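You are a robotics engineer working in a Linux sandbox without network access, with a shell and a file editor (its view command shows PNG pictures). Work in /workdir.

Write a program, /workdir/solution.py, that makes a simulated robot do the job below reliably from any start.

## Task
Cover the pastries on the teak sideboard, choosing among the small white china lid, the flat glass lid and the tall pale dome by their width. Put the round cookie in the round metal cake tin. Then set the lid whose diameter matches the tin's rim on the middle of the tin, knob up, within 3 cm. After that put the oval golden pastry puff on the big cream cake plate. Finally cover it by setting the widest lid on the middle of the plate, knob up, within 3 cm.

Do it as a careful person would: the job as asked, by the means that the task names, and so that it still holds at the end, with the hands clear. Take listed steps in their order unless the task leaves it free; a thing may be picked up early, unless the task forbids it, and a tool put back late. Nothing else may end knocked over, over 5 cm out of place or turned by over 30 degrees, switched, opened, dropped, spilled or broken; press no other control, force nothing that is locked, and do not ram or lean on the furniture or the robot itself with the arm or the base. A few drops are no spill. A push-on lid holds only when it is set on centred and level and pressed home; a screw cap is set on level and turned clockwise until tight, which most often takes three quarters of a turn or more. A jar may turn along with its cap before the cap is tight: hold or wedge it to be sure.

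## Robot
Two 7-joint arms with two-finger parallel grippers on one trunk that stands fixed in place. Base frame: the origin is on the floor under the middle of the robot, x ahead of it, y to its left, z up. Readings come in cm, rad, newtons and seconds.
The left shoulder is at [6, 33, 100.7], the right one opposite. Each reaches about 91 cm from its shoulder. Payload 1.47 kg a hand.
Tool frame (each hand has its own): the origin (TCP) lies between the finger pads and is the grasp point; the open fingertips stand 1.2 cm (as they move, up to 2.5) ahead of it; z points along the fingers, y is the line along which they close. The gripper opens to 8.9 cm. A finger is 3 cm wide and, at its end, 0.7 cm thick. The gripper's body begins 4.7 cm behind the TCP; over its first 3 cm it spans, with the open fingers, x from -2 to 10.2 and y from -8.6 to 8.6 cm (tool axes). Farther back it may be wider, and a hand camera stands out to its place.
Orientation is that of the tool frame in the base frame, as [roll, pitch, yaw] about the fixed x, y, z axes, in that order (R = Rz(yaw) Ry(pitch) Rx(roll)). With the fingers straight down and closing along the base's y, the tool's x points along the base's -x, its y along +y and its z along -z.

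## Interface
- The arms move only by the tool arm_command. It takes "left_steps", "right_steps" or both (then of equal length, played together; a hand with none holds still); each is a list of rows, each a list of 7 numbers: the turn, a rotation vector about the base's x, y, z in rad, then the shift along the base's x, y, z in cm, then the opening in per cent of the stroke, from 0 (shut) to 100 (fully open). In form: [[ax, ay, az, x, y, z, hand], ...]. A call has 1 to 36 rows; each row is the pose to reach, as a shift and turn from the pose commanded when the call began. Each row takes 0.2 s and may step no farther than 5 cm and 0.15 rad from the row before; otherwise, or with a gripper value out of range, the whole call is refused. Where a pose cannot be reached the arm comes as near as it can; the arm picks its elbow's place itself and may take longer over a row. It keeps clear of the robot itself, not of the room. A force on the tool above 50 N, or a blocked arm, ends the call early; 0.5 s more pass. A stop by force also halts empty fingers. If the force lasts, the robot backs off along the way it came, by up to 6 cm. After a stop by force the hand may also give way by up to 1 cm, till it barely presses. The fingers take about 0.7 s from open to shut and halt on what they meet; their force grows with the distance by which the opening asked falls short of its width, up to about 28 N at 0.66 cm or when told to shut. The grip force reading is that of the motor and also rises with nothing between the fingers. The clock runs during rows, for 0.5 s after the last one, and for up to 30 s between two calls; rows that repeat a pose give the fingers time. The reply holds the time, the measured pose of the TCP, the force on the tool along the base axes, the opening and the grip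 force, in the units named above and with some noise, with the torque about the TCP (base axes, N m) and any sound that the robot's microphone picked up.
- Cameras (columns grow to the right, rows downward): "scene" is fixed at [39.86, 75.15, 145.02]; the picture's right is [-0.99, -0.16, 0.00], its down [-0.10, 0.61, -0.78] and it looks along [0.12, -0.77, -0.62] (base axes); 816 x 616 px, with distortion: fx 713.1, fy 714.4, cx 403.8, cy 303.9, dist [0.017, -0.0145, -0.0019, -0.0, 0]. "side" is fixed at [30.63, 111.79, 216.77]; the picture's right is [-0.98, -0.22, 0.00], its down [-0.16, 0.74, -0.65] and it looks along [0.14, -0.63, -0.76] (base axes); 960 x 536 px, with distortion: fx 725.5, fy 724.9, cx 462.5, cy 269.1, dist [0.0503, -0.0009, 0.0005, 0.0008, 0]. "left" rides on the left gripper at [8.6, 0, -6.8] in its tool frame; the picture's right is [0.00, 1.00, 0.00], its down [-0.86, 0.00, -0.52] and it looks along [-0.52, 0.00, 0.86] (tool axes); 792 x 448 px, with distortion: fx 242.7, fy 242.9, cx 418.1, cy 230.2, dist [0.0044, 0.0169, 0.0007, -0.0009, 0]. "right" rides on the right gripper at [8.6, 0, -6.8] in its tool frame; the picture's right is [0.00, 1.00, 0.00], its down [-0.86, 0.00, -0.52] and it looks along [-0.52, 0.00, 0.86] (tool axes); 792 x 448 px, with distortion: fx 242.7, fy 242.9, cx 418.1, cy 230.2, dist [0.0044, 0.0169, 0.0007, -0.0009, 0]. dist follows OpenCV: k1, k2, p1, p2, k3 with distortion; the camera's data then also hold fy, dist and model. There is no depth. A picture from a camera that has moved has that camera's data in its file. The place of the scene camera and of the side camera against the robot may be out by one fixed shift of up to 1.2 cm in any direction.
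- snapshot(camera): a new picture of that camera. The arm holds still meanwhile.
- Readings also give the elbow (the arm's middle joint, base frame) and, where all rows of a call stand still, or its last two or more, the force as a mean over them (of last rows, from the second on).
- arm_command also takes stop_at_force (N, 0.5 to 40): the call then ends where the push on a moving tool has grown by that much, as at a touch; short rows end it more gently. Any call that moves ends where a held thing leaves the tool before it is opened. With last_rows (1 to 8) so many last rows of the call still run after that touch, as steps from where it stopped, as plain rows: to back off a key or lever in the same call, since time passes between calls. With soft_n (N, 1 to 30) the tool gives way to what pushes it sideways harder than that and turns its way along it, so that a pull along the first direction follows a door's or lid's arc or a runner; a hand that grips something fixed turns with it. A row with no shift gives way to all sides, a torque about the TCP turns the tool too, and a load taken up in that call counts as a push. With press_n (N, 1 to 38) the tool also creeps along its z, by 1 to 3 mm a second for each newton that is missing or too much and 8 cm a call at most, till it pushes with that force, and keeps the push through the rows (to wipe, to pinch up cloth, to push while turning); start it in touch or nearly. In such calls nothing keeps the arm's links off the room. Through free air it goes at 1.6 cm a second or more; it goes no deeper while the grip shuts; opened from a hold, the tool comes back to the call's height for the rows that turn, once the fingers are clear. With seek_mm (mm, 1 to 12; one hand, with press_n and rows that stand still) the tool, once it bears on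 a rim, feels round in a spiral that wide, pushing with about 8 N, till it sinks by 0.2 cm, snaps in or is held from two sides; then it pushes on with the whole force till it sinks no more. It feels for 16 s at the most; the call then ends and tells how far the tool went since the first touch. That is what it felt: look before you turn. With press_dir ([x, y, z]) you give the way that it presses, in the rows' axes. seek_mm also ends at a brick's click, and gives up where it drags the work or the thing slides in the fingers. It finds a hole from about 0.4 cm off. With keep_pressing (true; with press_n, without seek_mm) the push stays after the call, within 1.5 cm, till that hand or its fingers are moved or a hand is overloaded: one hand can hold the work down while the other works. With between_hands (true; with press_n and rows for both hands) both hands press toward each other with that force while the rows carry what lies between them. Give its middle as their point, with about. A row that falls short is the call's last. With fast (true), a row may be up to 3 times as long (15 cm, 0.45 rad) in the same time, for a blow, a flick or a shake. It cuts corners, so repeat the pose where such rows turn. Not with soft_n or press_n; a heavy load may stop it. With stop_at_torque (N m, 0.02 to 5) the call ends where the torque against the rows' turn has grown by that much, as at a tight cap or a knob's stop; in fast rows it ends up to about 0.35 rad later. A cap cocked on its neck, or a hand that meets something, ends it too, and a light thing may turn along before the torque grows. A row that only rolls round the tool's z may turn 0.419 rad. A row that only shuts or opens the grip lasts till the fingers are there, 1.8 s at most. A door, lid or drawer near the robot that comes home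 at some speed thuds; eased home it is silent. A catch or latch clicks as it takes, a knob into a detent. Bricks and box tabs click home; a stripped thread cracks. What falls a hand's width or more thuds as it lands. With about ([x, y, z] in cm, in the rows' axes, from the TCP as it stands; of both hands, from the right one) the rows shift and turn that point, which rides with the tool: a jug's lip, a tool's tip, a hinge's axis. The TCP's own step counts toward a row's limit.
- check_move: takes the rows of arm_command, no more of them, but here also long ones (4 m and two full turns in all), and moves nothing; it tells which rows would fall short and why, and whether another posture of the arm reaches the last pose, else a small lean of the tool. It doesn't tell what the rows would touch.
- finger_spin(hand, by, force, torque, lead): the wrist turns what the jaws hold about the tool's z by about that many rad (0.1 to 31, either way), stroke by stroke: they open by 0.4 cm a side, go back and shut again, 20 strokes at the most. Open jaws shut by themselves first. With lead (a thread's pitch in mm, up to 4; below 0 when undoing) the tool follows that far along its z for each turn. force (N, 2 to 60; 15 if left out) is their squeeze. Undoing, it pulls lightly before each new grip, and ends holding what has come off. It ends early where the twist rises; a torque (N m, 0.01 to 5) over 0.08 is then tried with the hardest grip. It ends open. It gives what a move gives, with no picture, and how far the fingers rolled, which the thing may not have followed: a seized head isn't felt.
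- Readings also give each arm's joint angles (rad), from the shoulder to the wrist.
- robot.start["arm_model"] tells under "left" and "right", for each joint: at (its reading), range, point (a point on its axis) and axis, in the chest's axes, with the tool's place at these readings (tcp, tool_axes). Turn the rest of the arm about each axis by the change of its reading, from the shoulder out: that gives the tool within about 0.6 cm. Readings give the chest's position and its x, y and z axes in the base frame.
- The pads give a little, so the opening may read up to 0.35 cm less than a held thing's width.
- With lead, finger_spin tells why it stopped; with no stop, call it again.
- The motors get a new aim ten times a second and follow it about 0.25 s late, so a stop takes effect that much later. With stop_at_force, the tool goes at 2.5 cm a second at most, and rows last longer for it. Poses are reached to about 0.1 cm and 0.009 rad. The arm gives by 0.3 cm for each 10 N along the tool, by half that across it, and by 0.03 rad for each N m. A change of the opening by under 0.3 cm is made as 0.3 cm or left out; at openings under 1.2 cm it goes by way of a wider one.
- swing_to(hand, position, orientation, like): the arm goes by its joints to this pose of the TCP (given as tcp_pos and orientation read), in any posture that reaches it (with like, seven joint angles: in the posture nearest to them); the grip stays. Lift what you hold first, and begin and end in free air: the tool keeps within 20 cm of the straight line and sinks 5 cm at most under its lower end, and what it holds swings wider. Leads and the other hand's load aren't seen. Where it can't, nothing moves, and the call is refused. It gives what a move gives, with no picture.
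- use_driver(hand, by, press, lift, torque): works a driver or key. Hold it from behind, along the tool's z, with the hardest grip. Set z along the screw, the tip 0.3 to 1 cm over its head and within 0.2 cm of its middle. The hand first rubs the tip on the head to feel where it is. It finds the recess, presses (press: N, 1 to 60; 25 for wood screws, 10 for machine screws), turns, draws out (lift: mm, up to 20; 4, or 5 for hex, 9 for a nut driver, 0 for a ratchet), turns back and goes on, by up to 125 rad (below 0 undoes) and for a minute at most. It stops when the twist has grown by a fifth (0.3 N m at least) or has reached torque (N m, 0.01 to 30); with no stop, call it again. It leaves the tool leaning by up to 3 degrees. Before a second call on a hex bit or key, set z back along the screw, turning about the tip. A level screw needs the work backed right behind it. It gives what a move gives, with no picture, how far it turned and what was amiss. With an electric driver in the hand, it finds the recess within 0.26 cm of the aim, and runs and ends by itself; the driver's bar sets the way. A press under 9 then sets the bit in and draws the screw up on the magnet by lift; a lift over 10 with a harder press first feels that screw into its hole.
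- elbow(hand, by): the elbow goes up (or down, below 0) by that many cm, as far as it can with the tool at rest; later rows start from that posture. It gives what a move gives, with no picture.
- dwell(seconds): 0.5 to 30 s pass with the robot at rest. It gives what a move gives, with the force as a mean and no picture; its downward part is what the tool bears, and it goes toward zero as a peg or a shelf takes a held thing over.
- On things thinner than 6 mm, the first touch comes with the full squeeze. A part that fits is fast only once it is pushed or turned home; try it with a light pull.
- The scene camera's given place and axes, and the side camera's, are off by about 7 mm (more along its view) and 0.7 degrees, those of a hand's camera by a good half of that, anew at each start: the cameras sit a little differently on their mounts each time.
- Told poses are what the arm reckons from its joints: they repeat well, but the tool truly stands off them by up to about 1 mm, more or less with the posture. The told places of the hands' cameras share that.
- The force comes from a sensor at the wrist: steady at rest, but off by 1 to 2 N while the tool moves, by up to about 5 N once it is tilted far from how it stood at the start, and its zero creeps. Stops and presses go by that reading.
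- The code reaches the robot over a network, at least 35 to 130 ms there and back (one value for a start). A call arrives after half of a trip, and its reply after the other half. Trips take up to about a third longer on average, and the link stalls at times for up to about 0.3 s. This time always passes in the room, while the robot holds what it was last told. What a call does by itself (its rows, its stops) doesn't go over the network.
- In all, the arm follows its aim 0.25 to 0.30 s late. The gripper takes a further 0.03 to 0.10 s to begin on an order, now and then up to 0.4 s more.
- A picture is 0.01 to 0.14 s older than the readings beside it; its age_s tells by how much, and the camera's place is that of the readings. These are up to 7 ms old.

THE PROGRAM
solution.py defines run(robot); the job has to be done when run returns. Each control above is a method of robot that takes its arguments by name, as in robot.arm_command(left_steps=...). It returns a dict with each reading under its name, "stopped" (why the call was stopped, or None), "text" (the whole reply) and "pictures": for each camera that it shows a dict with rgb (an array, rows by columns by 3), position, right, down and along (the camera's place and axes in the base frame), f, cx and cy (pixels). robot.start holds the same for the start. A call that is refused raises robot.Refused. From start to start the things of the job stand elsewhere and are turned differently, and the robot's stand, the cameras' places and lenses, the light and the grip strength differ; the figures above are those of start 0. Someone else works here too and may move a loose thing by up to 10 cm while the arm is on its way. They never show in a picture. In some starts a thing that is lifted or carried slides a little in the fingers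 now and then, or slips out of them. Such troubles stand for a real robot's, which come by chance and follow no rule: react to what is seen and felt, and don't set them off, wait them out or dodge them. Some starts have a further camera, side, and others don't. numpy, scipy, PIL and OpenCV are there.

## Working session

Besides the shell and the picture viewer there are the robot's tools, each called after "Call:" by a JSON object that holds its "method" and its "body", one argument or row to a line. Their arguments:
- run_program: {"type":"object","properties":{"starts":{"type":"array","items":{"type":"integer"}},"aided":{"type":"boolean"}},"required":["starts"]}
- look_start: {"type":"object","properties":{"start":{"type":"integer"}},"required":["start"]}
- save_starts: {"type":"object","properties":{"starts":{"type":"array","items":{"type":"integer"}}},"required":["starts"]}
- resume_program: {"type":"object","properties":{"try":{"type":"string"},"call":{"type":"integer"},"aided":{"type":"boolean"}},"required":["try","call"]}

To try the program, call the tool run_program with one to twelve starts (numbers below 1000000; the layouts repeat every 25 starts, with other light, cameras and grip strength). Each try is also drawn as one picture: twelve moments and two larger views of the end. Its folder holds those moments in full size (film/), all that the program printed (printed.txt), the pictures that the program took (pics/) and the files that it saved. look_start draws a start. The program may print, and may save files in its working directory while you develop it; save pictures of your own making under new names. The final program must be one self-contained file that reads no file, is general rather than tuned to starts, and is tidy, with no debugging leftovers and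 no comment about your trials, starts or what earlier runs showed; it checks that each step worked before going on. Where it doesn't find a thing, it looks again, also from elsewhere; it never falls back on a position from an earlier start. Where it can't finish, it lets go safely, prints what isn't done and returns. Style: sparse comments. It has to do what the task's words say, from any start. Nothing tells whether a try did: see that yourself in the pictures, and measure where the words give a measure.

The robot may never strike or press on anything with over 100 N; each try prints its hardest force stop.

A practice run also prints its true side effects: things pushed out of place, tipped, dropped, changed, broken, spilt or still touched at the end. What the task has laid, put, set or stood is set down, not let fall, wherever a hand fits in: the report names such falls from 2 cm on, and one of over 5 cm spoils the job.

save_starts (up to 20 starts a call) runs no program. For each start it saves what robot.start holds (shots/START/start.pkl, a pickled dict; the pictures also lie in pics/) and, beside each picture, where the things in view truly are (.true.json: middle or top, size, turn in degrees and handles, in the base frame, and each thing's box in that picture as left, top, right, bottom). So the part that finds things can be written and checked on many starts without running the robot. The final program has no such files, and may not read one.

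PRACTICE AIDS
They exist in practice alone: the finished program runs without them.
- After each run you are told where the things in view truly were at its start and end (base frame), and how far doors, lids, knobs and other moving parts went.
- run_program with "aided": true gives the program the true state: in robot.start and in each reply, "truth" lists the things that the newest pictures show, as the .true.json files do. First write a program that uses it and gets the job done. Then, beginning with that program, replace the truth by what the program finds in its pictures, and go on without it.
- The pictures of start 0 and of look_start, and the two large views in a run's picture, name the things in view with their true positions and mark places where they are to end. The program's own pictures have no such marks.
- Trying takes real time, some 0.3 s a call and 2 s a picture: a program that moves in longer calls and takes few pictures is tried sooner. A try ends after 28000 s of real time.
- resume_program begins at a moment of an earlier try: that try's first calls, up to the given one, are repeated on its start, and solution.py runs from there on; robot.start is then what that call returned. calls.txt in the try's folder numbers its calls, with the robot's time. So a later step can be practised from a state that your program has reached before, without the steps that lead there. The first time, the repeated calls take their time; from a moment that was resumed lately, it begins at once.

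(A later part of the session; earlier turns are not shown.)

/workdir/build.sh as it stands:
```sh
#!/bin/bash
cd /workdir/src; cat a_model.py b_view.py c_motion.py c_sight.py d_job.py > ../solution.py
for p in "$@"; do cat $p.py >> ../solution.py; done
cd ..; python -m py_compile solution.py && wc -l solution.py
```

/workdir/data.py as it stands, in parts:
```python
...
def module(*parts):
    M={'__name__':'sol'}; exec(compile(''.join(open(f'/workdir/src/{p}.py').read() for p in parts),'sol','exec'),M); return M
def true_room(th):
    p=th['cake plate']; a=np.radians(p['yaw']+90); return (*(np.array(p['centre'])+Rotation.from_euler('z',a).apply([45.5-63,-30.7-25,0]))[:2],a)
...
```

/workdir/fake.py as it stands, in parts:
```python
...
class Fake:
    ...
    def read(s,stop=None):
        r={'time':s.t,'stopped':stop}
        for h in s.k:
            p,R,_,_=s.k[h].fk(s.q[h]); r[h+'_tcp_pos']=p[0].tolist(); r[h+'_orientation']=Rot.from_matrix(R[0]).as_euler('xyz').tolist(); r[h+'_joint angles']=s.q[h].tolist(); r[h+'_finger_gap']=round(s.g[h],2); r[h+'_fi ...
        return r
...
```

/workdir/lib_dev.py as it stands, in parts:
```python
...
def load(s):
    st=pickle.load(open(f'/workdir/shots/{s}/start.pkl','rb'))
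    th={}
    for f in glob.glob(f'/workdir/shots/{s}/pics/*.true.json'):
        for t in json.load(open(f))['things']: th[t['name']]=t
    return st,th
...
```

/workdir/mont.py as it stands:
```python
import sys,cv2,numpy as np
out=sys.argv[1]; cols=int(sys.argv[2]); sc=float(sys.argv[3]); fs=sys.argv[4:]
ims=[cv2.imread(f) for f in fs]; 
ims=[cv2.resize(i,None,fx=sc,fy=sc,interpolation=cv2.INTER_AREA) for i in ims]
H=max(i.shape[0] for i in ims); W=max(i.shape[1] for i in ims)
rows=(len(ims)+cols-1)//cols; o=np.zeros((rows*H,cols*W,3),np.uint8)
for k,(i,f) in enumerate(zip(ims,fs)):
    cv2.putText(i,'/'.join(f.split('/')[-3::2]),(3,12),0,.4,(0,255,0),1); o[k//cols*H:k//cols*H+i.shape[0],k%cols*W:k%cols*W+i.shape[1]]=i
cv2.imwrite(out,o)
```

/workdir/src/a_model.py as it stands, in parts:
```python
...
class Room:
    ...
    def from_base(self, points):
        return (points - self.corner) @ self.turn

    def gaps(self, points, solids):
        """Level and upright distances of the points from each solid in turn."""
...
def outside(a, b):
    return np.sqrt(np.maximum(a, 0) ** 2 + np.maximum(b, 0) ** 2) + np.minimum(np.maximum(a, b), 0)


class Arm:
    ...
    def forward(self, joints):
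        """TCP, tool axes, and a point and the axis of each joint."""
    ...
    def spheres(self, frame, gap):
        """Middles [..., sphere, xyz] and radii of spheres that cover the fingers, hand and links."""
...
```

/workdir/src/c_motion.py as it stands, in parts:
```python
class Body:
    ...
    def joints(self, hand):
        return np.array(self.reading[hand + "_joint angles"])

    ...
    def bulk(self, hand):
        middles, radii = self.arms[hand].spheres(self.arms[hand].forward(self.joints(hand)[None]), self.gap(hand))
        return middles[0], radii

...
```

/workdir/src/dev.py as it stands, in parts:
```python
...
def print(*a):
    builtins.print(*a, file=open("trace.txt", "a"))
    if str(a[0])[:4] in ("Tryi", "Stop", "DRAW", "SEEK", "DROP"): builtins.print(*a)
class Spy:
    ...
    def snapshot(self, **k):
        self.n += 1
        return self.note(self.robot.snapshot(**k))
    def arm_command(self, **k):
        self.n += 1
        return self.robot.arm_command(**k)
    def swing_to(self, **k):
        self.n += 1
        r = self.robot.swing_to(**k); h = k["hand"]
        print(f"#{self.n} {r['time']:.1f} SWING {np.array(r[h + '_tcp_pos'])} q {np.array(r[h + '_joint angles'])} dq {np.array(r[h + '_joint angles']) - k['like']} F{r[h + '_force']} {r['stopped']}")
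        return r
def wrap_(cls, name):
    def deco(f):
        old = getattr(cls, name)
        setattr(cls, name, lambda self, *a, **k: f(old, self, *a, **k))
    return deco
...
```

```bash
cd /workdir && cat src/dev.py; cat src/aided_tail.py; cat probe.py | head -40; cat src/inject.py | head -40; cat fq.sh
```

```text
# ---- development only ----
import pickle, time, builtins
np.set_printoptions(precision=2, suppress=True, linewidth=200)
ARM_MODEL = {'left': {'at': [0.8676, -0.30264, -0.21555, 1.80868, -0.06336, 1.62909, -2.48378], 'range': [[-3.05433, 3.05433], [-2.02458, 2.05949], [-3.05433, 3.05433], [-0.05236, 3.15905], [-3.05433, 3.05433], [-1.65806, 3.10669], [-3.05433, 3.05433]], 'point': [[6.0, 33.0, 0.0], [6.0, 33.0, 0.0], [0.35, 39.66, 27.97], [4.38, 36.65, 29.5], [31.38, 16.41, 39.21], [31.38, 16.41, 39.21], [37.39, 11.76, 29.5]], 'axis': [[0.0, 0.0, -1.0], [0.7628, 0.6466, 0.0], [0.1927, -0.2273, -0.9546], [0.6132, 0.7874, -0.0637], [-0.7899, 0.6104, -0.058], [0.6115, 0.7913, -0.0005], [0.0005, 0.0003, 1.0]], 'slides': [False, False, False, False, False, False, False], 'tcp': [37.38, 11.76, 14.52], 'tool_axes': [[-1.0, 0.0001, 0.0005], [0.0001, 1.0, -0.0003], [-0.0005, -0.0003, -1.0]]}, 'right': {'at': [0.98489, -0.48014, -0.33982, 2.03331, -0.15446, 1.56486, -2.45987], 'range': [[-3.05433, 3.05433], [-2.02458, 2.05949], [-3.05433, 3.05433], [-0.05236, 3.15905], [-3.05433, 3.05433], [-1.65806, 3.10669], [-3.05433, 3.05433]], 'point': [[6.0, -33.0, 0.0], [6.0, -33.0, 0.0], [-1.48, -44.28, 25.99], [2.4, -41.59, 28.27], [29.78, -20.9, 35.73], [29.78, -20.9, 35.73], [35.68, -16.11, 26.03]], 'axis': [[0.0, 0.0, 1.0], [-0.8332, 0.553, 0.0], [-0.2554, -0.3849, 0.8869], [-0.6221, 0.7677, 0.154], [0.7764, 0.6303, -0.0059], [-0.6303, 0.7764, 0.0002], [-0.0001, 0.0002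, -1.0]], 'slides': [False, False, False, False, False, False, False], 'tcp': [35.68, -16.11, 11.05], 'tool_axes': [[-1.0, -0.0002, 0.0001], [-0.0002, 1.0, 0.0002], [-0.0001, 0.0002, -1.0]]}}
TRUE = {"cookie": "cashew cookie", "puff": "curry puff", "tin": "round cake tin", "plate": "cake plate", "glass lid": "glass pot lid", "dome": "cake dome", "china lid": "china mug lid"}
TRUTH, LOG = {}, []
def print(*a):
    builtins.print(*a, file=open("trace.txt", "a"))
    if str(a[0])[:4] in ("Tryi", "Stop", "DRAW", "SEEK", "DROP"): builtins.print(*a)
class Spy:
    def __init__(self, robot):
        self.robot, self.start, self.Refused, self.n = robot, dict(robot.start), robot.Refused, 0
        if "arm_model" not in self.start:
            self.start.update(arm_model=ARM_MODEL, pictures={})
            for c in ("scene", "left", "right"): self.start["pictures"][c] = self.snapshot(camera=c)["pictures"][c]
        if NO_SIDE: self.start["pictures"] = {c: p for c, p in self.start["pictures"].items() if c != "side"}
        self.note(robot.start)
    def note(self, reply):
        for t in reply.get("truth") or []: TRUTH[t["name"]] = t
        return reply
    def snapshot(self, **k):
        self.n += 1
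        return self.note(self.robot.snapshot(**k))
    def arm_command(self, **k):
        self.n += 1
        return self.robot.arm_command(**k)
    def swing_to(self, **k):
        self.n += 1
        r = self.robot.swing_to(**k); h = k["hand"]
        print(f"#{self.n} {r['time']:.1f} SWING {np.array(r[h + '_tcp_pos'])} q {np.array(r[h + '_joint angles'])} dq {np.array(r[h + '_joint angles']) - k['like']} F{r[h + '_force']} {r['stopped']}")
        return r
def wrap_(cls, name):
    def deco(f):
        old = getattr(cls, name)
        setattr(cls, name, lambda self, *a, **k: f(old, self, *a, **k))
    return deco
@wrap_(Body, "send")
def _(old, self, hand, rows, **g):
    stopped = old(self, hand, rows, **g); r, p = self.reading, self.pose(hand)
    print(f"#{self.robot.n} {r['time']:.1f} {hand[0]} n{len(rows)} {p[:3]} {np.degrees(p[3:]).round()} F{r[hand + '_force']} gap {r[hand + '_finger_gap']} {r[hand + '_finger_force']}N {(stopped or '')[8:110]} {r.get('heard') or ''}", self.joints(hand) if hand in self.way_back else "")
    return stopped
@wrap_(Sight, "view")
def _(old, self, camera, picture=None):
    start = picture is not None
    picture = picture or self.robot.snapshot(camera=camera)["pictures"][camera]
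    LOG.append(dict(cam=camera, n=self.robot.n, start=start, pic={k: v for k, v in picture.items() if k != "rgb"}, held=self.held and self.held.thing.name, truth=dict(TRUTH), errors=dict(self.errors), room=self.room and (*self.room.corner[:2], self.room.heading),
                    known={t.name: (t.at is not None and t.state(), t.lost) for t in self.things}, reading={k: v for k, v in self.reading.items() if k not in ("pictures", "truth", "arm_model")}))
    pickle.dump(LOG, open("views.pkl", "wb"))
    return old(self, camera, picture)
@wrap_(Sight, "fit")
def _(old, self, thing, views, measure=False):
    t0 = time.process_time(); s, c, b = old(self, thing, views, measure); t = TRUTH.get(TRUE[thing.name])
    print(f"   FIT {thing.name} v{len(views)} #{self.robot.n} {c:.2f} (was {b:.2f}) {s[:3]} yaw {np.degrees(s[3]):.0f} lean {np.degrees(s[4:6]).round()} moved {thing.at is not None and np.linalg.norm(s[:3] - thing.at):.1f}",
          f"err {np.linalg.norm((s[:3] + tipping(s[4:6]) @ [0, 0, t['size'][2] / 2]) - t['centre']):.1f} tilt {t['tilt']}" if t else "", f"cpu {time.process_time() - t0:.1f}")
    return s, c, b
@wrap_(Sight, "seek")
def _(old, self, thing, measure=False):
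    print("SEEK", thing.name); return old(self, thing, measure)
@wrap_(Job, "draw_out")
def _(old, self, thing, goal):
    print("DRAW", thing.name, thing.at, goal); return old(self, thing, goal)
@wrap_(Sight, "survey")
def _(old, self):
    old(self); print("ROOM", self.room.corner, np.degrees(self.room.heading).round(1), self.errors, self.trust, [t.width and round(t.width, 1) for t in self.things])
_run = run
def run(robot):
    _run(Spy(robot))
NO_SIDE = False


_plan = Job.plan_grip
def plan_grip(self, hand, posture, thing, goal, path, size):
    t0 = time.process_time(); g, v = _plan(self, hand, posture, thing, goal, path, size)
    print(f"PLAN {thing.name} {hand}{'~' * bool(posture)} cost {v:.1f} hd {np.degrees(g.heading):.0f} tilt {np.degrees(g.tilt):.0f} roll {np.degrees(g.roll):.0f} swing {np.degrees(g.swing):.0f} shy {g.shy:.1f} short {g.short:.1f} aside {g.aside[:2]} span {g.span:.1f} skew {np.degrees(wrap(2 * (g.heading - thing.yaw)) / 2):.0f} V {np.array([p[0][:2] for p in path[1:3]]).ravel().round(1)} H {self.arch(thing, thing.at + path[-1][0], goal).round()} cpu {time.process_time() - t0:.2f}")
    if v > 40:
        keys = np.stack([posture[1] if posture else self.pose(hand), g.hover(), g.pose(thing.at), *g.drawn_out(), *self.way_over(g, g.drawn_out()[-1], thing.at + path[-1][0], goal)])[None]
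        arm = self.arms[hand]; skip = between(keys[:, :2], 9, .5).shape[1] - 1; P = between(keys, 9, .5)
        fr, miss, _ = arm.follow(posture[0] if posture else self.joints(hand), P); mid, rad = arm.spheres([f[:, skip:] for f in fr], np.reshape(thing.opening(g.heading), (1, 1))); out = []
        for i, gp in enumerate(self.room.gaps(mid, self.solids(thing))):
            c = (outside(*gp) - rad)[0]; k = np.unravel_index(c.argmin(), c.shape)
            if c.min() < 1.5: out.append(f"s{i}:{c.min():.1f}@{k[0]}/b{k[1]}")
        print("PLAN    binds", *out, "miss", miss[0, skip:].max().round(2), "@", miss[0, skip:].argmax(), "of", P.shape[1] - skip)
    return g, v
Job.plan_grip = plan_grip

_choose = Job.choose_grip
def choose_grip(self, thing, goal):
    g, v = _choose(self, thing, goal); print(f"CHOSE {thing.name} {g.hand[0]}{v:.0f}" + "~" * bool(g.posture) + "!" * bool(g.shaky())); return g, v
Job.choose_grip = choose_grip


_search = search
def search(cost, low, high, *a, **k):
    best, value = _search(cost, low, high, *a, **k)
    if cost.__qualname__.startswith("Body.swing"):
        L = dict(zip(cost.__code__.co_freevars, (c.cell_contents for c in cost.__closure__))); K = L["keys"](best[None]); way = between(K, .15, .25)[0]; arm, j = L["arm"], L["self"]
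        mid, rad = arm.spheres(arm.forward(way), j.gap(L["hand"])); out = []
        for i, gp in enumerate(j.room.gaps(mid, L["solids"])):
            c = outside(*gp) - rad; k = np.unravel_index(c.argmin(), c.shape)
            if c.min() < 2: out.append(f"s{i}:{c.min():.1f}@{k[0]}/b{k[1]}")
        print(f"PLAN SWING {value:.0f}", K[0, 0].round(1), K[0, 3].round(1), len(way), *out)
    return best, value
def run(robot):
    s = robot.start
    for h in ("left", "right"):
        print(h, s[h + "_tcp_pos"], s[h + "_orientation"], "F", s[h + "_force"], "gap", s[h + "_finger_gap"], "grip", s[h + "_finger_force"], s.get("stopped"), s.get("heard"))


# development only: let each thing go once on its way, to practise the recovery
DROP = {}
_send = Body.send
def send(self, hand, rows, **guard):
    grip = self.held
    if not DROP:
        rng = np.random.default_rng(int(abs(self.robot.start["left_tcp_pos"][0]) * 1000) + SALT)
        DROP.update({n: rng.uniform(*r) for n, r in {"cookie": (6, 24), "glass lid": (15, 52), "puff": (15, 68), "dome": (14, 62)}.items()})
        DROP.update(zip(list(DROP), PLACES.get(self.robot.start['left_tcp_pos'][0], [])))
    if grip and self.holds(grip) and DROP[grip.thing.name] < 999 and not guard:
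        gone = np.cumsum(np.linalg.norm(np.diff(rows[:, 3:], axis=0, prepend=np.zeros((1, 3))), axis=1))
        if gone[-1] > DROP[grip.thing.name]:
            k = int(np.argmax(gone > DROP[grip.thing.name])); DROP[grip.thing.name] = 9999
            rows = np.r_[rows, [rows[-1]] * 3][:k + 3]; op = np.full(len(rows), self.asked[hand] / STROKE * 100); op[k:] = min(100, (self.gap(hand) + 0.9) / STROKE * 100)
            self.reading = self.robot.arm_command(**{hand + "_steps": np.c_[rows, op].tolist()})
            print("DROP", grip.thing.name, self.held_at(grip)); _send(self, hand, np.zeros((1, 6)))
            return "the held thing left the tool"
        DROP[grip.thing.name] -= gone[-1]
    return _send(self, hand, rows, **guard)
Body.send = send
SALT = 0
PLACES = {37.38: [9999, 9999, 40.0, 36.0], 37.65: [9999, 9999, 68.0, 62.0], 36.12: [12.0, 30.0, 22.0, 28.0], 38.24: [9999, 9999, 55.0, 48.0]}
#!/bin/bash
export OMP_NUM_THREADS=1 OPENBLAS_NUM_THREADS=1
cd /workdir; python fake.py -q "$@" $(seq 0 12) > /tmp/f1.txt 2>&1 & python fake.py -q "$@" $(seq 13 24) > /tmp/f2.txt 2>&1; wait; cat /tmp/f1.txt /tmp/f2.txt | paste - - | sed 's/  */ /g; s/\t//; s/glass lid/gl/g; s/cookie/ck/g; s/[(),'"'"']/ /g; s/  */ /g'
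```

```bash
cd /workdir && cat > solution.py <<'E'
def run(robot):
    s = robot.start
    for h in ("right",):
        print(h, s[h + "_tcp_pos"], s[h + "_orientation"], "F", s[h + "_force"], "gap", s[h + "_finger_gap"], "q", s[h + "_joint angles"], "elbow", s[h + "_elbow"], s.get("stopped"), s.get("heard"))
    print(s.get("text"))
    robot.snapshot(camera="scene"); robot.snapshot(camera="side")
E
```

```text
(no output)
```

Call:
{"method": "resume_program", "body": {
  "try": "098_start7085",
  "call": 56
}}

```text
start 7085: the program ran to its end; ended at 83 s after 2 calls; force stops 0; side effects: soup pot lid is still touched; picture: runs/099_start7085/film.png
truly, at the start (base frame, cm): cashew cookie middle [28.6, -43.6, 83.4], turned 121.0 degrees; round cake tin middle [45.3, -38.2, 86.0], turned -135.0 degrees; glass pot lid middle [60.1, -51.6, 85.2], turned -135.0 degrees; curry puff middle [22.4, -50.3, 84.3], turned 108.0 degrees; cake plate middle [65.8, -23.3, 83.9], turned -135.0 degrees; cake dome middle [41.6, -61.3, 89.5], turned -135.0 degrees; china mug lid middle [70.0, -3.5, 84.5], turned -135.0 degrees; drinking glass middle [82.0, -4.2, 88.8], turned -135.0 degrees; back blind slat middle [55.8, -67.2, 145.5], turned to 0.0 degrees (shut -2.0, open 70.0); back blind slat middle [50.4, -72.6, 145.5], turned to 0.0 degrees (shut -2.0, open 70.0); back blind slat middle [61.2, -61.8, 145.5], turned to 0.0 degrees (shut -2.0, open 70.0); big black oven door middle [-3.1, -70.9, 103.1], turned to 0.0 degrees (shut 0.0, open 88.0); back blind slat middle [45.0, -78.0, 145.5], turned to 0.0 degrees (shut -2.0, open 70.0)
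truly, at the end (base frame, cm): cashew cookie middle [45.6, -38.1, 83.7], turned 120.0 degrees; round cake tin middle [45.3, -38.2, 86.0], turned -135.0 degrees; glass pot lid middle [64.7, -41.2, 90.7], turned -136.0 degrees; curry puff middle [22.4, -50.3, 84.3], turned 108.0 degrees; cake plate middle [65.8, -23.3, 83.9], turned -135.0 degrees; cake dome middle [41.6, -61.3, 89.5], turned -135.0 degrees; drinking glass middle [86.3, -19.8, 88.8], turned -135.0 degrees; drinking glass middle [89.1, -11.3, 88.8], turned -135.0 degrees; china mug lid middle [70.0, -3.5, 84.5], turned -135.0 degrees; drinking glass middle [82.0, -4.2, 88.8], turned -135.0 degrees
truly, parts that move: back blind slat turns from -2 (shut) to 70 (open) degrees: 0 at the start, 0 to 0 on the way, 0 at the end; back blind slat turns from -2 (shut) to 70 (open) degrees: 0 at the start, 0 to 0 on the way, 0 at the end; back blind slat turns from -2 (shut) to 70 (open) degrees: 0 at the start, 0 to 0 on the way, 0 at the end; big black oven door turns from 0 (shut) to 88 (open) degrees: 0 at the start, 0 to 0 on the way, 0 at the end; back blind slat turns from -2 (shut) to 70 (open) degrees: 0 at the start, 0 to 0 on the way, 0 at the end; back blind slat turns from -2 (shut) to 70 (open) degrees: 0 at the start, 0 to 0 on the way, 0 at the end; back blind slat turns from -2 (shut) to 70 (open) degrees: 0 at the start, 0 to 0 on the way, 0 at the end; back blind slat turns from -2 (shut) to 70 (open) degrees: 0 at the start, 0 to 0 on the way, 0 at the end
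right [64.69, -41.25, 93.8] [3.14, -0.705, -0.756] F [0.0, 1.1, -4.6] gap 3.56 q [-1.063, 0.389, 1.127, 2.054, -1.342, 0.794, 1.656] elbow [16.6, -42.2, 126.9] stopped in row 11 (right hand): the arm was blocked (forearm on something outside); the commanded pose is now the measured one None
time: 83.2
left_tcp_pos: [26.53, 35.13, 113.02]
left_orientation: [3.138, -0.042, -2.801]
left_force: [-0.1, -0.8, 0.0]
left_ft_torque: [0.12, -0.02, 0.0]
left_finger_gap: 8.88
left_finger_force: 0.1
left_joint angles: [0.304, -0.867, -0.202, 2.222, -0.141, 1.813, -2.658]
left_elbow: [-11.8, 39.7, 123.61]
right_tcp_pos: [64.69, -41.25, 93.8]
right_orientation: [3.14, -0.705, -0.756]
right_force: [0.0, 1.1, -4.6]
right_ft_torque: [0.17, 0.08, -0.02]
right_finger_gap: 3.56
right_finger_force: 28.0
right_joint angles: [-1.063, 0.389, 1.127, 2.054, -1.342, 0.794, 1.656]
right_elbow: [16.6, -42.2, 126.9]
right joints allow a turn about the tool's z of: [1.396, -4.712]
the right forearm leant on something, up to 56 N
chest position: [0.02, -0.0, 100.71]
chest axes: [[1.0, 0.0, -0.0001], [0.0, 1.0, 0.0001], [0.0001, -0.0001, 1.0]]
hardest press of base, trunk or arm so far: 40 N
stops so far: 1
stopped in row 11 (right hand): the arm was blocked (forearm on something outside); the commanded pose is now the measured one
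```

Call:
{"method": "resume_program", "body": {
  "try": "098_start7085",
  "call": 57
}}

```text
start 7085: the program ran to its end; ended at 87 s after 2 calls; force stops 0; side effects: soup pot lid is still touched; picture: runs/100_start7085/film.png
truly, at the start (base frame, cm): cashew cookie middle [28.6, -43.6, 83.4], turned 121.0 degrees; round cake tin middle [45.3, -38.2, 86.0], turned -135.0 degrees; glass pot lid middle [60.1, -51.6, 85.2], turned -135.0 degrees; curry puff middle [22.4, -50.3, 84.3], turned 108.0 degrees; cake plate middle [65.8, -23.3, 83.9], turned -135.0 degrees; cake dome middle [41.6, -61.3, 89.5], turned -135.0 degrees; china mug lid middle [70.0, -3.5, 84.5], turned -135.0 degrees; drinking glass middle [82.0, -4.2, 88.8], turned -135.0 degrees; back blind slat middle [55.8, -67.2, 145.5], turned to 0.0 degrees (shut -2.0, open 70.0); back blind slat middle [50.4, -72.6, 145.5], turned to 0.0 degrees (shut -2.0, open 70.0); back blind slat middle [61.2, -61.8, 145.5], turned to 0.0 degrees (shut -2.0, open 70.0); big black oven door middle [-3.1, -70.9, 103.1], turned to 0.0 degrees (shut 0.0, open 88.0); back blind slat middle [45.0, -78.0, 145.5], turned to 0.0 degrees (shut -2.0, open 70.0)
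truly, at the end (base frame, cm): cashew cookie middle [45.6, -38.1, 83.7], turned 120.0 degrees; round cake tin middle [45.3, -38.2, 86.0], turned -135.0 degrees; glass pot lid middle [60.2, -51.4, 87.1], turned -135.0 degrees; curry puff middle [22.4, -50.3, 84.3], turned 108.0 degrees; cake plate middle [65.8, -23.3, 83.9], turned -135.0 degrees; cake dome middle [41.6, -61.3, 89.5], turned -135.0 degrees; thai tea box middle [45.1, -52.6, 52.1], turned -130.0 degrees; drinking glass middle [86.3, -19.8, 88.8], turned -135.0 degrees
truly, parts that move: back blind slat turns from -2 (shut) to 70 (open) degrees: 0 at the start, 0 to 0 on the way, 0 at the end; back blind slat turns from -2 (shut) to 70 (open) degrees: 0 at the start, 0 to 0 on the way, 0 at the end; back blind slat turns from -2 (shut) to 70 (open) degrees: 0 at the start, 0 to 0 on the way, 0 at the end; big black oven door turns from 0 (shut) to 88 (open) degrees: 0 at the start, 0 to 0 on the way, 0 at the end; back blind slat turns from -2 (shut) to 70 (open) degrees: 0 at the start, 0 to 0 on the way, 0 at the end
right [59.89, -51.12, 90.1] [-3.14, -0.863, -0.754] F [0.8, 0.6, -2.7] gap 3.56 q [-1.22, 0.283, 0.979, 2.239, -1.812, 0.541, 1.993] elbow [13.9, -41.8, 128.0] None None
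time: 86.9
left_tcp_pos: [26.53, 35.13, 113.02]
left_orientation: [3.138, -0.042, -2.801]
left_force: [-0.1, -0.3, -0.2]
left_ft_torque: [0.05, -0.02, 0.0]
left_finger_gap: 8.88
left_finger_force: 0.1
left_joint angles: [0.304, -0.867, -0.202, 2.222, -0.141, 1.813, -2.658]
left_elbow: [-11.8, 39.7, 123.61]
right_tcp_pos: [59.89, -51.12, 90.1]
right_orientation: [-3.14, -0.863, -0.754]
right_force: [0.8, 0.6, -2.7]
right_ft_torque: [-0.05, 0.05, -0.08]
right_finger_gap: 3.56
right_finger_force: 27.8
right_joint angles: [-1.22, 0.283, 0.979, 2.239, -1.812, 0.541, 1.993]
right_elbow: [13.9, -41.8, 128.0]
right joints allow a turn about the tool's z of: [1.047, -5.061]
the right forearm leant on something, up to 21 N
chest position: [0.02, 0.01, 100.71]
chest axes: [[1.0, 0.0, -0.0001], [0.0, 1.0, 0.0], [0.0001, 0.0, 1.0]]
hardest press of base, trunk or arm so far: 40 N
stops so far: 1
```

Call:
{"method": "resume_program", "body": {
  "try": "098_start7185",
  "call": 139
}}

```text
start 7185: the program ran to its end; ended at 187 s after 2 calls; force stops 0; side effects: none; picture: runs/101_start7185/film.png
truly, at the start (base frame, cm): cashew cookie middle [28.6, -43.6, 83.4], turned 121.0 degrees; round cake tin middle [45.3, -38.2, 86.0], turned -135.0 degrees; glass pot lid middle [60.1, -51.6, 85.2], turned -135.0 degrees; curry puff middle [22.4, -50.3, 84.3], turned 108.0 degrees; cake plate middle [65.8, -23.3, 83.9], turned -135.0 degrees; cake dome middle [41.6, -61.3, 89.5], turned -135.0 degrees
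truly, at the end (base frame, cm): cashew cookie middle [45.1, -38.0, 83.7], turned 121.0 degrees; round cake tin middle [45.3, -38.2, 86.0], turned -135.0 degrees; glass pot lid middle [45.0, -38.0, 91.2], turned -174.0 degrees; curry puff middle [64.8, -23.8, 85.1], turned -161.0 degrees; cake plate middle [65.8, -23.3, 83.9], turned -135.0 degrees; cake dome middle [41.6, -61.3, 89.5], turned -135.0 degrees; china mug lid middle [70.0, -3.5, 84.5], turned -135.0 degrees
truly, parts that move: back blind slat turns from -2 (shut) to 70 (open) degrees: 0 at the start, 0 to 0 on the way, 0 at the end; back blind slat turns from -2 (shut) to 70 (open) degrees: 0 at the start, 0 to 0 on the way, 0 at the end; back blind slat turns from -2 (shut) to 70 (open) degrees: 0 at the start, 0 to 0 on the way, 0 at the end; back blind slat turns from -2 (shut) to 70 (open) degrees: 0 at the start, 0 to 0 on the way, 0 at the end; back blind slat turns from -2 (shut) to 70 (open) degrees: 0 at the start, 0 to 0 on the way, 0 at the end; back blind slat turns from -2 (shut) to 70 (open) degrees: 0 at the start, 0 to 0 on the way, 0 at the end; back blind slat turns from -2 (shut) to 70 (open) degrees: 0 at the start, 0 to 0 on the way, 0 at the end; back blind slat turns from -2 (shut) to 70 (open) degrees: 0 at the start, 0 to 0 on the way, 0 at the end
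right [43.67, -34.07, 103.04] [3.14, -0.74, -1.204] F [-0.6, -1.1, 0.5] gap 4.8 q [-0.309, -0.513, 0.579, 2.431, -0.52, 1.096, 1.66] elbow [-3.21, -27.01, 128.39] None None
time: 186.9
left_tcp_pos: [26.51, 35.12, 113.06]
left_orientation: [3.14, -0.035, -2.796]
left_force: [-0.2, 0.0, 0.2]
left_ft_torque: [-0.03, -0.03, 0.0]
left_finger_gap: 8.89
left_finger_force: 0.1
left_joint angles: [0.55, -0.923, -0.309, 2.218, -0.232, 1.845, -2.494]
left_elbow: [-10.5, 44.99, 122.39]
right_tcp_pos: [43.67, -34.07, 103.04]
right_orientation: [3.14, -0.74, -1.204]
right_force: [-0.6, -1.1, 0.5]
right_ft_torque: [0.18, -0.04, 0.1]
right_finger_gap: 4.8
right_finger_force: 0.0
right_joint angles: [-0.309, -0.513, 0.579, 2.431, -0.52, 1.096, 1.66]
right_elbow: [-3.21, -27.01, 128.39]
chest position: [0.01, -0.01, 100.7]
chest axes: [[1.0, 0.0, 0.0001], [0.0, 1.0, 0.0], [-0.0001, 0.0, 1.0]]
```

```bash
cd /workdir && cp bak/solution_096.py solution.py; ls runs/099_start7085/pics runs/099_start7085/film; python mont.py m.png 2 1.0 $(ls runs/099_start7085/pics/*.png | tail -2)
```

```text
runs/099_start7085/film:
00_0s.png
01_8s.png
02_22s.png
03_29s.png
04_34s.png
05_39s.png
06_52s.png
07_58s.png
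08_63s.png
09_73s.png
10_83s.png
11_83s.png

runs/099_start7085/pics:
070_scene.json
070_scene.png
071_side.json
071_side.png
```

View /workdir/m.png

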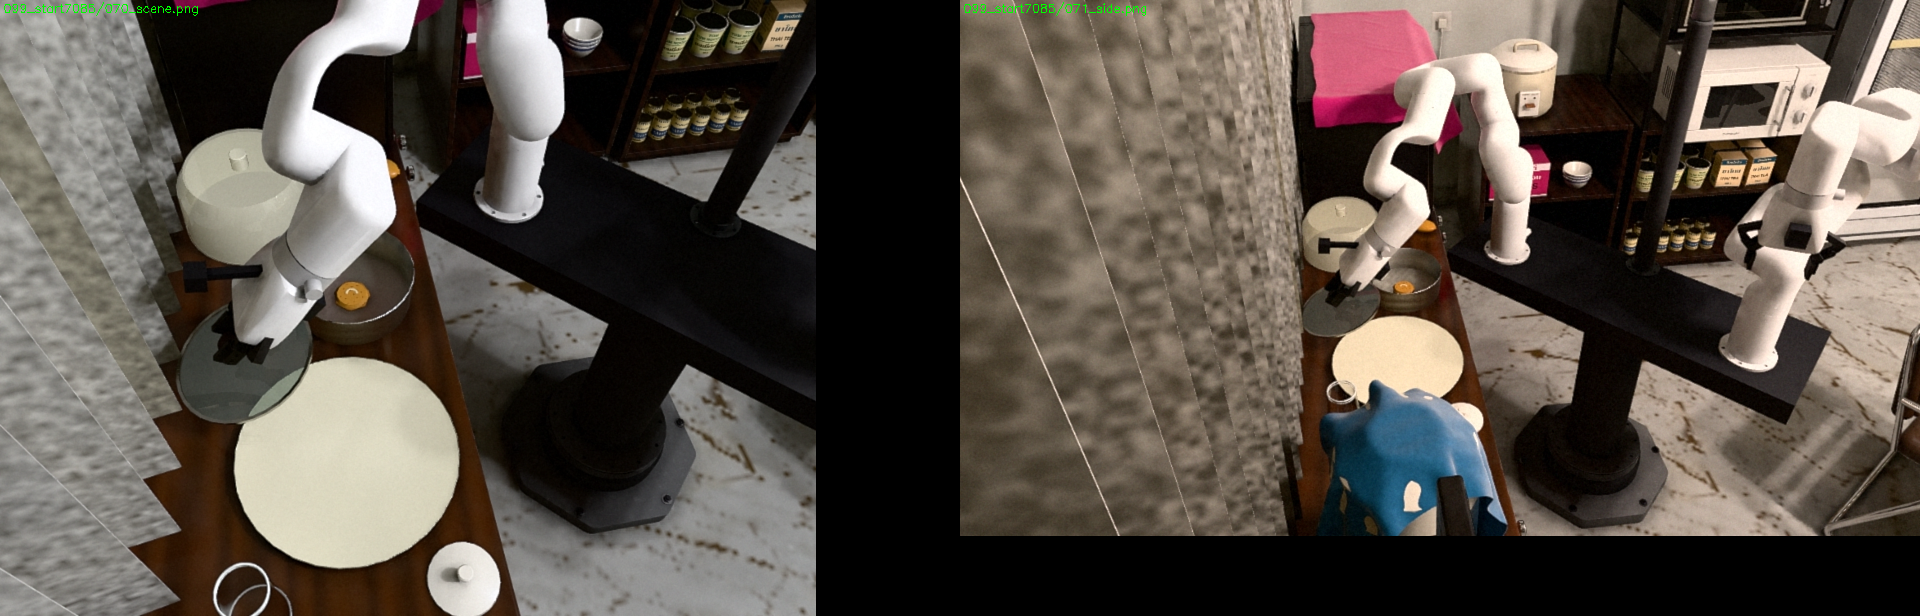

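```bash
cd /workdir && sed -n 1,200p fake.py; ls shots | tr '\n' ' '
```

```text
"""Kinematic stand-in for the simulator: fake.py [-m SEED] [-q] starts..."""
import sys,time,copy,os,io,contextlib,re,numpy as np
from lib_dev import load
from data import module,true_room,TRUE,base
from scipy.spatial.transform import Rotation as Rot
K={}; exec(open('/workdir/parts/kin0.py').read(),K)
class Fake:
    class Refused(Exception): pass
    def __init__(s,n,M):
        s.M=M; st,th=load(n); s.start=dict(st); s.room=M['Room'](*true_room(th)); s.true={}
        S=dict(zip(TRUE,[None,None,(59,0),(63,25),(79,1),(72.7,-19),(52,42)]))
        for t in M['known_things']():
            if S[t.name]: t.at=s.room.to_base([S[t.name][0]-45.5,S[t.name][1]+30.7,83])
            else: t.at=np.r_[th[TRUE[t.name]]['centre'][:2],83]; t.yaw=np.radians(th[TRUE[t.name]]['yaw'])
            s.true[t.name]=t
        s.k={h:K['Kin'](st,h) for h in('left','right')}; s.q={h:np.array(st[h+'_joint angles']) for h in s.k}; s.g={h:8.88 for h in s.k}; s.held={h:None for h in s.k}; s.t=0
        s.arms={h:M['Arm'](st,h) for h in s.k}; s.worst={}; s.job=None
    def low(s,k,v,*tag):
        if v<s.worst.get(k,(99,))[0]: s.worst[k]=(round(float(v),1),*tag)
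    def read(s,stop=None):
        r={'time':s.t,'stopped':stop}
        for h in s.k:
            p,R,_,_=s.k[h].fk(s.q[h]); r[h+'_tcp_pos']=p[0].tolist(); r[h+'_orientation']=Rot.from_matrix(R[0]).as_euler('xyz').tolist(); r[h+'_joint angles']=s.q[h].tolist(); r[h+'_finger_gap']=round(s.g[h],2); r[h+'_finger_force']=8*bool(s.held[h])
        return r
    def arm_command(s,left_steps=None,right_steps=None,stop_at_force=None,press_n=None,press_dir=None):
        h='left' if left_steps else 'right'; rows=np.array(left_steps or right_steps); k=s.k[h]; p0,R0=[a[0] for a in k.fk(s.q[h])[:2]]; M=s.M; stop=None
        assert len(rows)<=36; prev=np.zeros(7); j=s.job
        for row in rows:
            assert np.linalg.norm(row[3:6]-prev[3:6])<=5 and (Rot.from_rotvec(row[:3])*Rot.from_rotvec(prev[:3]).inv()).magnitude()<=.15,(row,prev)
            if press_n: s.drag.at=s.drag.at+(row-prev)[3:6]*[1,1,0]
            s.t+=max(.2,np.linalg.norm(row[3:6]-prev[3:6])/2.5 if stop_at_force else 0); prev=row
            s.q[h]=k.ik(p0+row[3:6],Rot.from_rotvec(row[:3]).as_matrix()@R0,s.q[h],6)[0][0]; p,R=[a[0] for a in k.fk(s.q[h])[:2]]
            g=row[6]/100*8.88; tip=p+R[:,2]*M['fingertip'](s.g[h]); hd=np.arctan2(R[1,0],R[0,0])
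            if s.held[h] and g>s.g[h]+.01: s.held[h]=None
            if not s.held[h]:
                if g<s.g[h]-.2:
                    for t in s.true.values():
                        if t.pinch and np.linalg.norm(t.at+[0,0,t.pinch[2]]-p)<3 and g<t.span(hd): s.held[h]=(t,R.T@(t.at+[0,0,t.pinch[2]]-p),t.yaw-hd); g=t.span(hd); s.R0=R; s.at0=t.at
                s.g[h]=g
            else:
                t,o,y=s.held[h]; t.at=p+R@o-[0,0,t.pinch[2]]; t.yaw=hd+y; s.low('brink',s.room.from_base(t.at)[0],t.name)
                if t.knob and not stop_at_force:
                    a=np.arange(48)*np.pi/24; turn=R@s.R0.T; rim=p+R@o+(np.c_[t.radius*np.cos(a),t.radius*np.sin(a),0*a]-[0,0,t.pinch[2]])@turn.T
                    for u in s.true.values():
                        for x,y,z,_,_,hh,rr,_ in (u.solids() if u is not t else []):
                            d=np.hypot(rim[:,0]-x,rim[:,1]-y)-rr
                            if np.linalg.norm(t.at-s.at0)>2.5:
                                s.low('over',np.where(d<0,rim[:,2]-z-hh,9).min(),t.name,u.name); s.low('side',np.where(rim[:,2]<z+hh,d,9).min(),t.name,u.name)
                    if t.height<3:
                        pts=np.r_[rim+turn@[0,0,.6],p+R@o+(np.c_[5.3*np.cos(a),5.3*np.sin(a),0*a+1.2]-[0,0,t.pinch[2]])@turn.T]; s.low('roof',np.where(s.room.from_base(pts)[:,0]>37.0,87.5-pts[:,2],9).min())
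                if stop_at_force and t.at[2]<{'cookie':83.3,'glass lid':89}.get(t.name,84.1): stop='touch'
            if stop_at_force and tip[2]-1.5*abs(R[2,0])<83: stop='touch'
            if stop_at_force and s.g[h]<.1:
                for t in s.true.values():
                    if np.linalg.norm((t.at-tip)[:2])<t.radius+1 and tip[2]-1.5*abs(R[2,0])<t.at[2]+(t.knob[1] if t.knob and np.linalg.norm((t.at-tip)[:2])<t.knob[0]+1.5 else t.height): stop='touch'; s.drag=t
            mid,rad=s.arms[h].spheres(s.arms[h].forward(s.q[h][None]),s.g[h]); cl=[(M['outside'](*gp)-rad).min() for gp in s.room.gaps(mid,s.room.furniture)]
            s.low('furn',min(cl),int(np.argmin(cl)),'b%d'%np.argmin((M['outside'](*list(s.room.gaps(mid,s.room.furniture))[int(np.argmin(cl))])-rad)),getattr(s,'target','-'),'t%.0f'%s.t,'held'*bool(s.held[h]))
            for t in s.true.values():
                if t is not s.true.get(getattr(s,'target',None)): s.low('thing',min((M['outside'](*gp)-rad).min() for gp in s.room.gaps(mid,np.array(t.solids()))),t.name)
            o=M['other'](h); m2,r2=s.arms[o].spheres(s.arms[o].forward(s.q[o][None]),s.g[o]); D=np.linalg.norm(mid[0][:,None]-m2[0],axis=2)-rad[:,None]-r2; s.low('arm',D.min(),h,'b%d/%d'%np.unravel_index(D.argmin(),D.shape),'t%.0f'%s.t,getattr(s,'target','-'))
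            if stop: break
        s.t+=.6; return s.read(stop)
    def swing_to(s,hand,position,orientation,like):
        h=hand; M=s.M
        for q in np.linspace(s.q[h],like,6)[1:]:
            mid,rad=s.arms[h].spheres(s.arms[h].forward(q[None]),s.g[h])
            s.low('swf',min((M['outside'](*gp)-rad).min() for gp in s.room.gaps(mid,s.room.furniture)),'t%.0f'%s.t)
            s.low('swt',min((M['outside'](*gp)-rad).min() for t in s.true.values() for gp in s.room.gaps(mid,np.array(t.solids()))),'t%.0f'%s.t)
        s.q[h]=np.array(like); s.t+=2; return s.read()
    def shove(s,name,rng):
        t=s.true[name]
        for _ in range(200):
            a=rng.uniform(0,7); d=rng.uniform(5,10)*np.array([np.cos(a),np.sin(a),0]); ok=True
            for f in np.linspace(.2,1,5):
                q=t.at+f*d; u,v,_=s.room.from_base(q)
                ok&=1.5+t.radius*.7<u<(48 if t.knob and t.height<3 else 46 if t.height<3 else 38.5)-t.radius and v>t.radius and all(np.linalg.norm((q-o.at)[:2])>t.radius+o.radius+.3 for o in s.true.values() if o is not t)
            if ok: t.at=t.at+d; t.yaw+=rng.uniform(-.3,.3); return f"shove {name} to {s.room.from_base(t.at)[:2].round(1)}"
if __name__=='__main__':
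    A=sys.argv[1:]; seed=int(A.pop(A.index('-m')+1)) if '-m' in A else None
    for n in [int(a) for a in A if a[0]!='-']:
        M=module('a_model','b_view','c_motion','c_sight','d_job'); M['time']=time; exec(open('/workdir/src/aided_tail.py').read(),M); r=Fake(n,M); J=M['Job']; rng=np.random.default_rng([n,seed or 0]); shoved=set()
        J.view=lambda *a:None; J.fit=lambda self,t,*a:(r.true[t.name].state(),1,1 if t.at is not None and np.linalg.norm(t.at-r.true[t.name].at)<.5 else 0)
        J.find_room=lambda self,v:setattr(self,'room',r.room); J.align_with_things=lambda *a:None
        ap=J.approach
        def approach(self,g):
            if seed is not None and g.thing.name not in shoved: shoved.add(g.thing.name); print('PLAN',r.shove(g.thing.name,rng))
            return ap(self,g)
        J.approach=approach; br=J.try_once
        def once(self,t,*a): r.target=t.name; return br(self,t,*a)
        J.try_once=once; do=J.draw_out
        def draw(self,t,g): print('PLAN DRAW'); return do(self,t,g)
        cl=J.clearing
        def clearing(self,t): g=cl(self,t); print(f'PLAN CLEAR {t.name} {np.linalg.norm(g-t.at):.0f}'); return g
        J.clearing=clearing
        J.draw_out=draw
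        j=J(r); r.job=j; t0=time.process_time(); o=io.StringIO()
        try:
            with contextlib.redirect_stdout(o): j.do()
        except M["Stuck"] as e: o.write(f'STUCK {e}\n')
        L=[re.sub(r' cpu .*|aside \[.*?\] |PLAN ','',l) for l in o.getvalue().splitlines()]
        print(f'== {n} t={r.t:.0f} cpu={time.process_time()-t0:.0f}',*(f"{k}{v}" for k,v in r.worst.items()))
        if '-q' in A:
            print('     ',*(l.replace('CHOSE ','')+' |' for l in L if l[:4] in('CHOS','DRAW','STUC','Tryi','CLEA')))
        else: print('\n'.join(L))
0 1 10 11 110 12 13 135 14 15 16 160 17 18 185 19 2 20 2010 21 210 22 23 235 24 25 260 285 3 310 335 35 360 385 4 410 435 44 460 485 5 50 510 535 560 585 6 60 600 601 602 603 604 605 606 607 608 609 610 611 612 613 614 615 616 617 618 619 7 8 9 
```

```bash
cd /workdir && cat > lean1.py <<'E'
import numpy as np
from lib_dev import load
from data import module,true_room
np.set_printoptions(precision=1,suppress=True,linewidth=200)
M=module('a_model','b_view','c_motion','c_sight','d_job')
st,th=load(10); room=M['Room'](*true_room(th)); arm=M['Arm'](st,'right')
for q in ([-1.063, 0.389, 1.127, 2.054, -1.342, 0.794, 1.656],[-1.22, 0.283, 0.979, 2.239, -1.812, 0.541, 1.993]):
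    fr=arm.forward(np.array([q])); print(fr[0], 'joints in room', room.from_base(fr[2][0]))
    mid,rad=arm.spheres(fr,3.56)
    for i,gp in enumerate(room.gaps(mid,room.furniture)):
        c=(M['outside'](*gp)-rad)[0]; print(i,c.min().round(1),c.argmin(),room.from_base(mid[0,c.argmin()]),rad[c.argmin()])
    print(np.c_[np.arange(len(rad)),room.from_base(mid[0]),rad][20:])
E
python lean1.py
```

```text
[[ 64.7 -41.3  93.8]] joints in room [[-17.9   6.6 100.7]
 [-17.9   6.6 100.7]
 [ -7.2   3.5 127.8]
 [ -3.9   7.5 127. ]
 [ 14.1  34.2 113. ]
 [ 14.1  34.2 113. ]
 [ 19.7  41.9 105.2]]
0 3.6 20 [ 31.3  42.3 105.3] 2.0
1 -0.1 36 [  0.2   3.7 124.9] 6.0
2 -0.1 36 [  0.2   3.7 124.9] 6.0
3 -0.3 41 [-10.4   4.4 119.7] 6.0
4 -1.4 36 [  0.2   3.7 124.9] 6.0
5 28.9 5 [26.9 46.4 96.6] 1.7
6 21.4 5 [26.9 46.4 96.6] 1.7
7 39.9 5 [26.9 46.4 96.6] 1.7
[[ 20.   31.3  42.3 105.3   2. ]
 [ 21.   28.   42.2 104.8   1.2]
 [ 22.   18.3  41.9 101.4   2.8]
 [ 23.   20.3  42.  104.5   4.3]
 [ 24.   17.7  41.9 107.5   4.3]
 [ 25.   15.2  41.8 110.6   4.3]
 [ 26.   12.6  41.8 113.6   4.3]
 [ 27.   12.   33.9 111.2   4.7]
 [ 28.   15.7  34.5 114.4   4.7]
 [ 29.   19.4  35.  117.6   4.7]
 [ 30.   17.2  31.3 120.2   4.7]
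 [ 31.   13.4  27.5 121.5   4.7]
 [ 32.   10.   24.3 122.2   4.7]
 [ 33.    7.1  21.2 123.4   4.7]
 [ 34.    5.2  17.6 126.2   4.7]
 [ 35.    3.3  14.  129.1   4.7]
 [ 36.    0.2   3.7 124.9   6. ]
 [ 37.   -3.9   7.5 127.    6. ]
 [ 38.   -8.   11.4 129.    6. ]
 [ 39.  -17.9   6.6 100.7   6. ]
 [ 40.  -14.2   5.5 110.2   6. ]
 [ 41.  -10.4   4.4 119.7   6. ]]
[[ 59.9 -51.1  90.1]] joints in room [[-17.9   6.6 100.7]
 [-17.9   6.6 100.7]
 [-10.5   3.1 128.8]
 [ -6.1   5.9 128. ]
 [ 16.5  24.4 108.5]
 [ 16.5  24.4 108.5]
 [ 21.6  31.5  99.9]]
0 0.9 10 [35.4 29.9 89.5] 0.6
1 1.8 36 [ -3.2   0.8 126.6] 6.0
2 1.7 36 [ -3.2   0.8 126.6] 6.0
3 1.6 36 [ -3.2   0.8 126.6] 6.0
4 1.1 36 [ -3.2   0.8 126.6] 6.0
5 39.3 5 [30.1 36.  92.5] 1.7
6 31.8 5 [30.1 36.  92.5] 1.7
7 50.3 5 [30.1 36.  92.5] 1.7
[[ 20.   33.1  31.9 101.8   2. ]
 [ 21.   29.8  31.8 100.7   1.2]
 [ 22.   20.8  31.5  95.9   2.8]
 [ 23.   22.4  31.5  99.2   4.3]
 [ 24.   19.3  31.4 101.8   4.3]
 [ 25.   16.3  31.3 104.4   4.3]
 [ 26.   13.3  31.2 107.    4.3]
 [ 27.   14.9  23.2 106.6   4.7]
 [ 28.   17.7  25.3 110.    4.7]
 [ 29.   20.6  27.4 113.4   4.7]
 [ 30.   17.9  24.8 116.7   4.7]
 [ 31.   14.   21.3 118.6   4.7]
 [ 32.   10.5  18.3 119.8   4.7]
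 [ 33.    7.5  15.6 121.4   4.7]
 [ 34.    5.   13.2 125.    4.7]
 [ 35.    2.6  10.7 128.6   4.7]
 [ 36.   -3.2   0.8 126.6   6. ]
 [ 37.   -6.1   5.9 128.    6. ]
 [ 38.   -9.   10.9 129.4   6. ]
 [ 39.  -17.9   6.6 100.7   6. ]
 [ 40.  -15.3   5.4 110.5   6. ]
 [ 41.  -12.7   4.1 120.4   6. ]]
```

```bash
cd /workdir && python - <<'E'
p='src/dev.py'; s=open(p).read()
s=s.replace('''        self.n += 1
        return self.robot.arm_command(**k)
''','''        self.n += 1
        return self.leant(self.robot.arm_command(**k))
    def leant(self, r):
        for l in r["text"].splitlines():
            if "leant" in l or "touch" in l and "stopped" not in l: print("LEAN", f"#{self.n}", l)
        return r
''')
s=s.replace('r = self.robot.swing_to(**k); h','r = self.leant(self.robot.swing_to(**k)); h')
s=s.replace('("Tryi", "Stop", "DRAW", "SEEK", "DROP")','("Tryi", "Stop", "DRAW", "SEEK", "DROP", "LEAN")')
s=s.replace(''', self.joints(hand) if hand in self.way_back else "")''',''', self.joints(hand), "CLEAR", clearance(self, hand))''')
s=s.replace('''@wrap_(Body, "send")''','''def clearance(j, hand):
    if j.room is None: return ""
    mid, rad = j.bulk(hand); c = np.array([outside(*gp) - rad for gp in j.room.gaps(mid, j.room.furniture)])[:, 27:]
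    s, b = np.unravel_index(c.argmin(), c.shape); return f"{c.min():.1f} s{s} b{b + 27}"
@wrap_(Body, "send")''')
open(p,'w').write(s)
E
./build.sh dev aided_tail
```

```text
1415 solution.py
```

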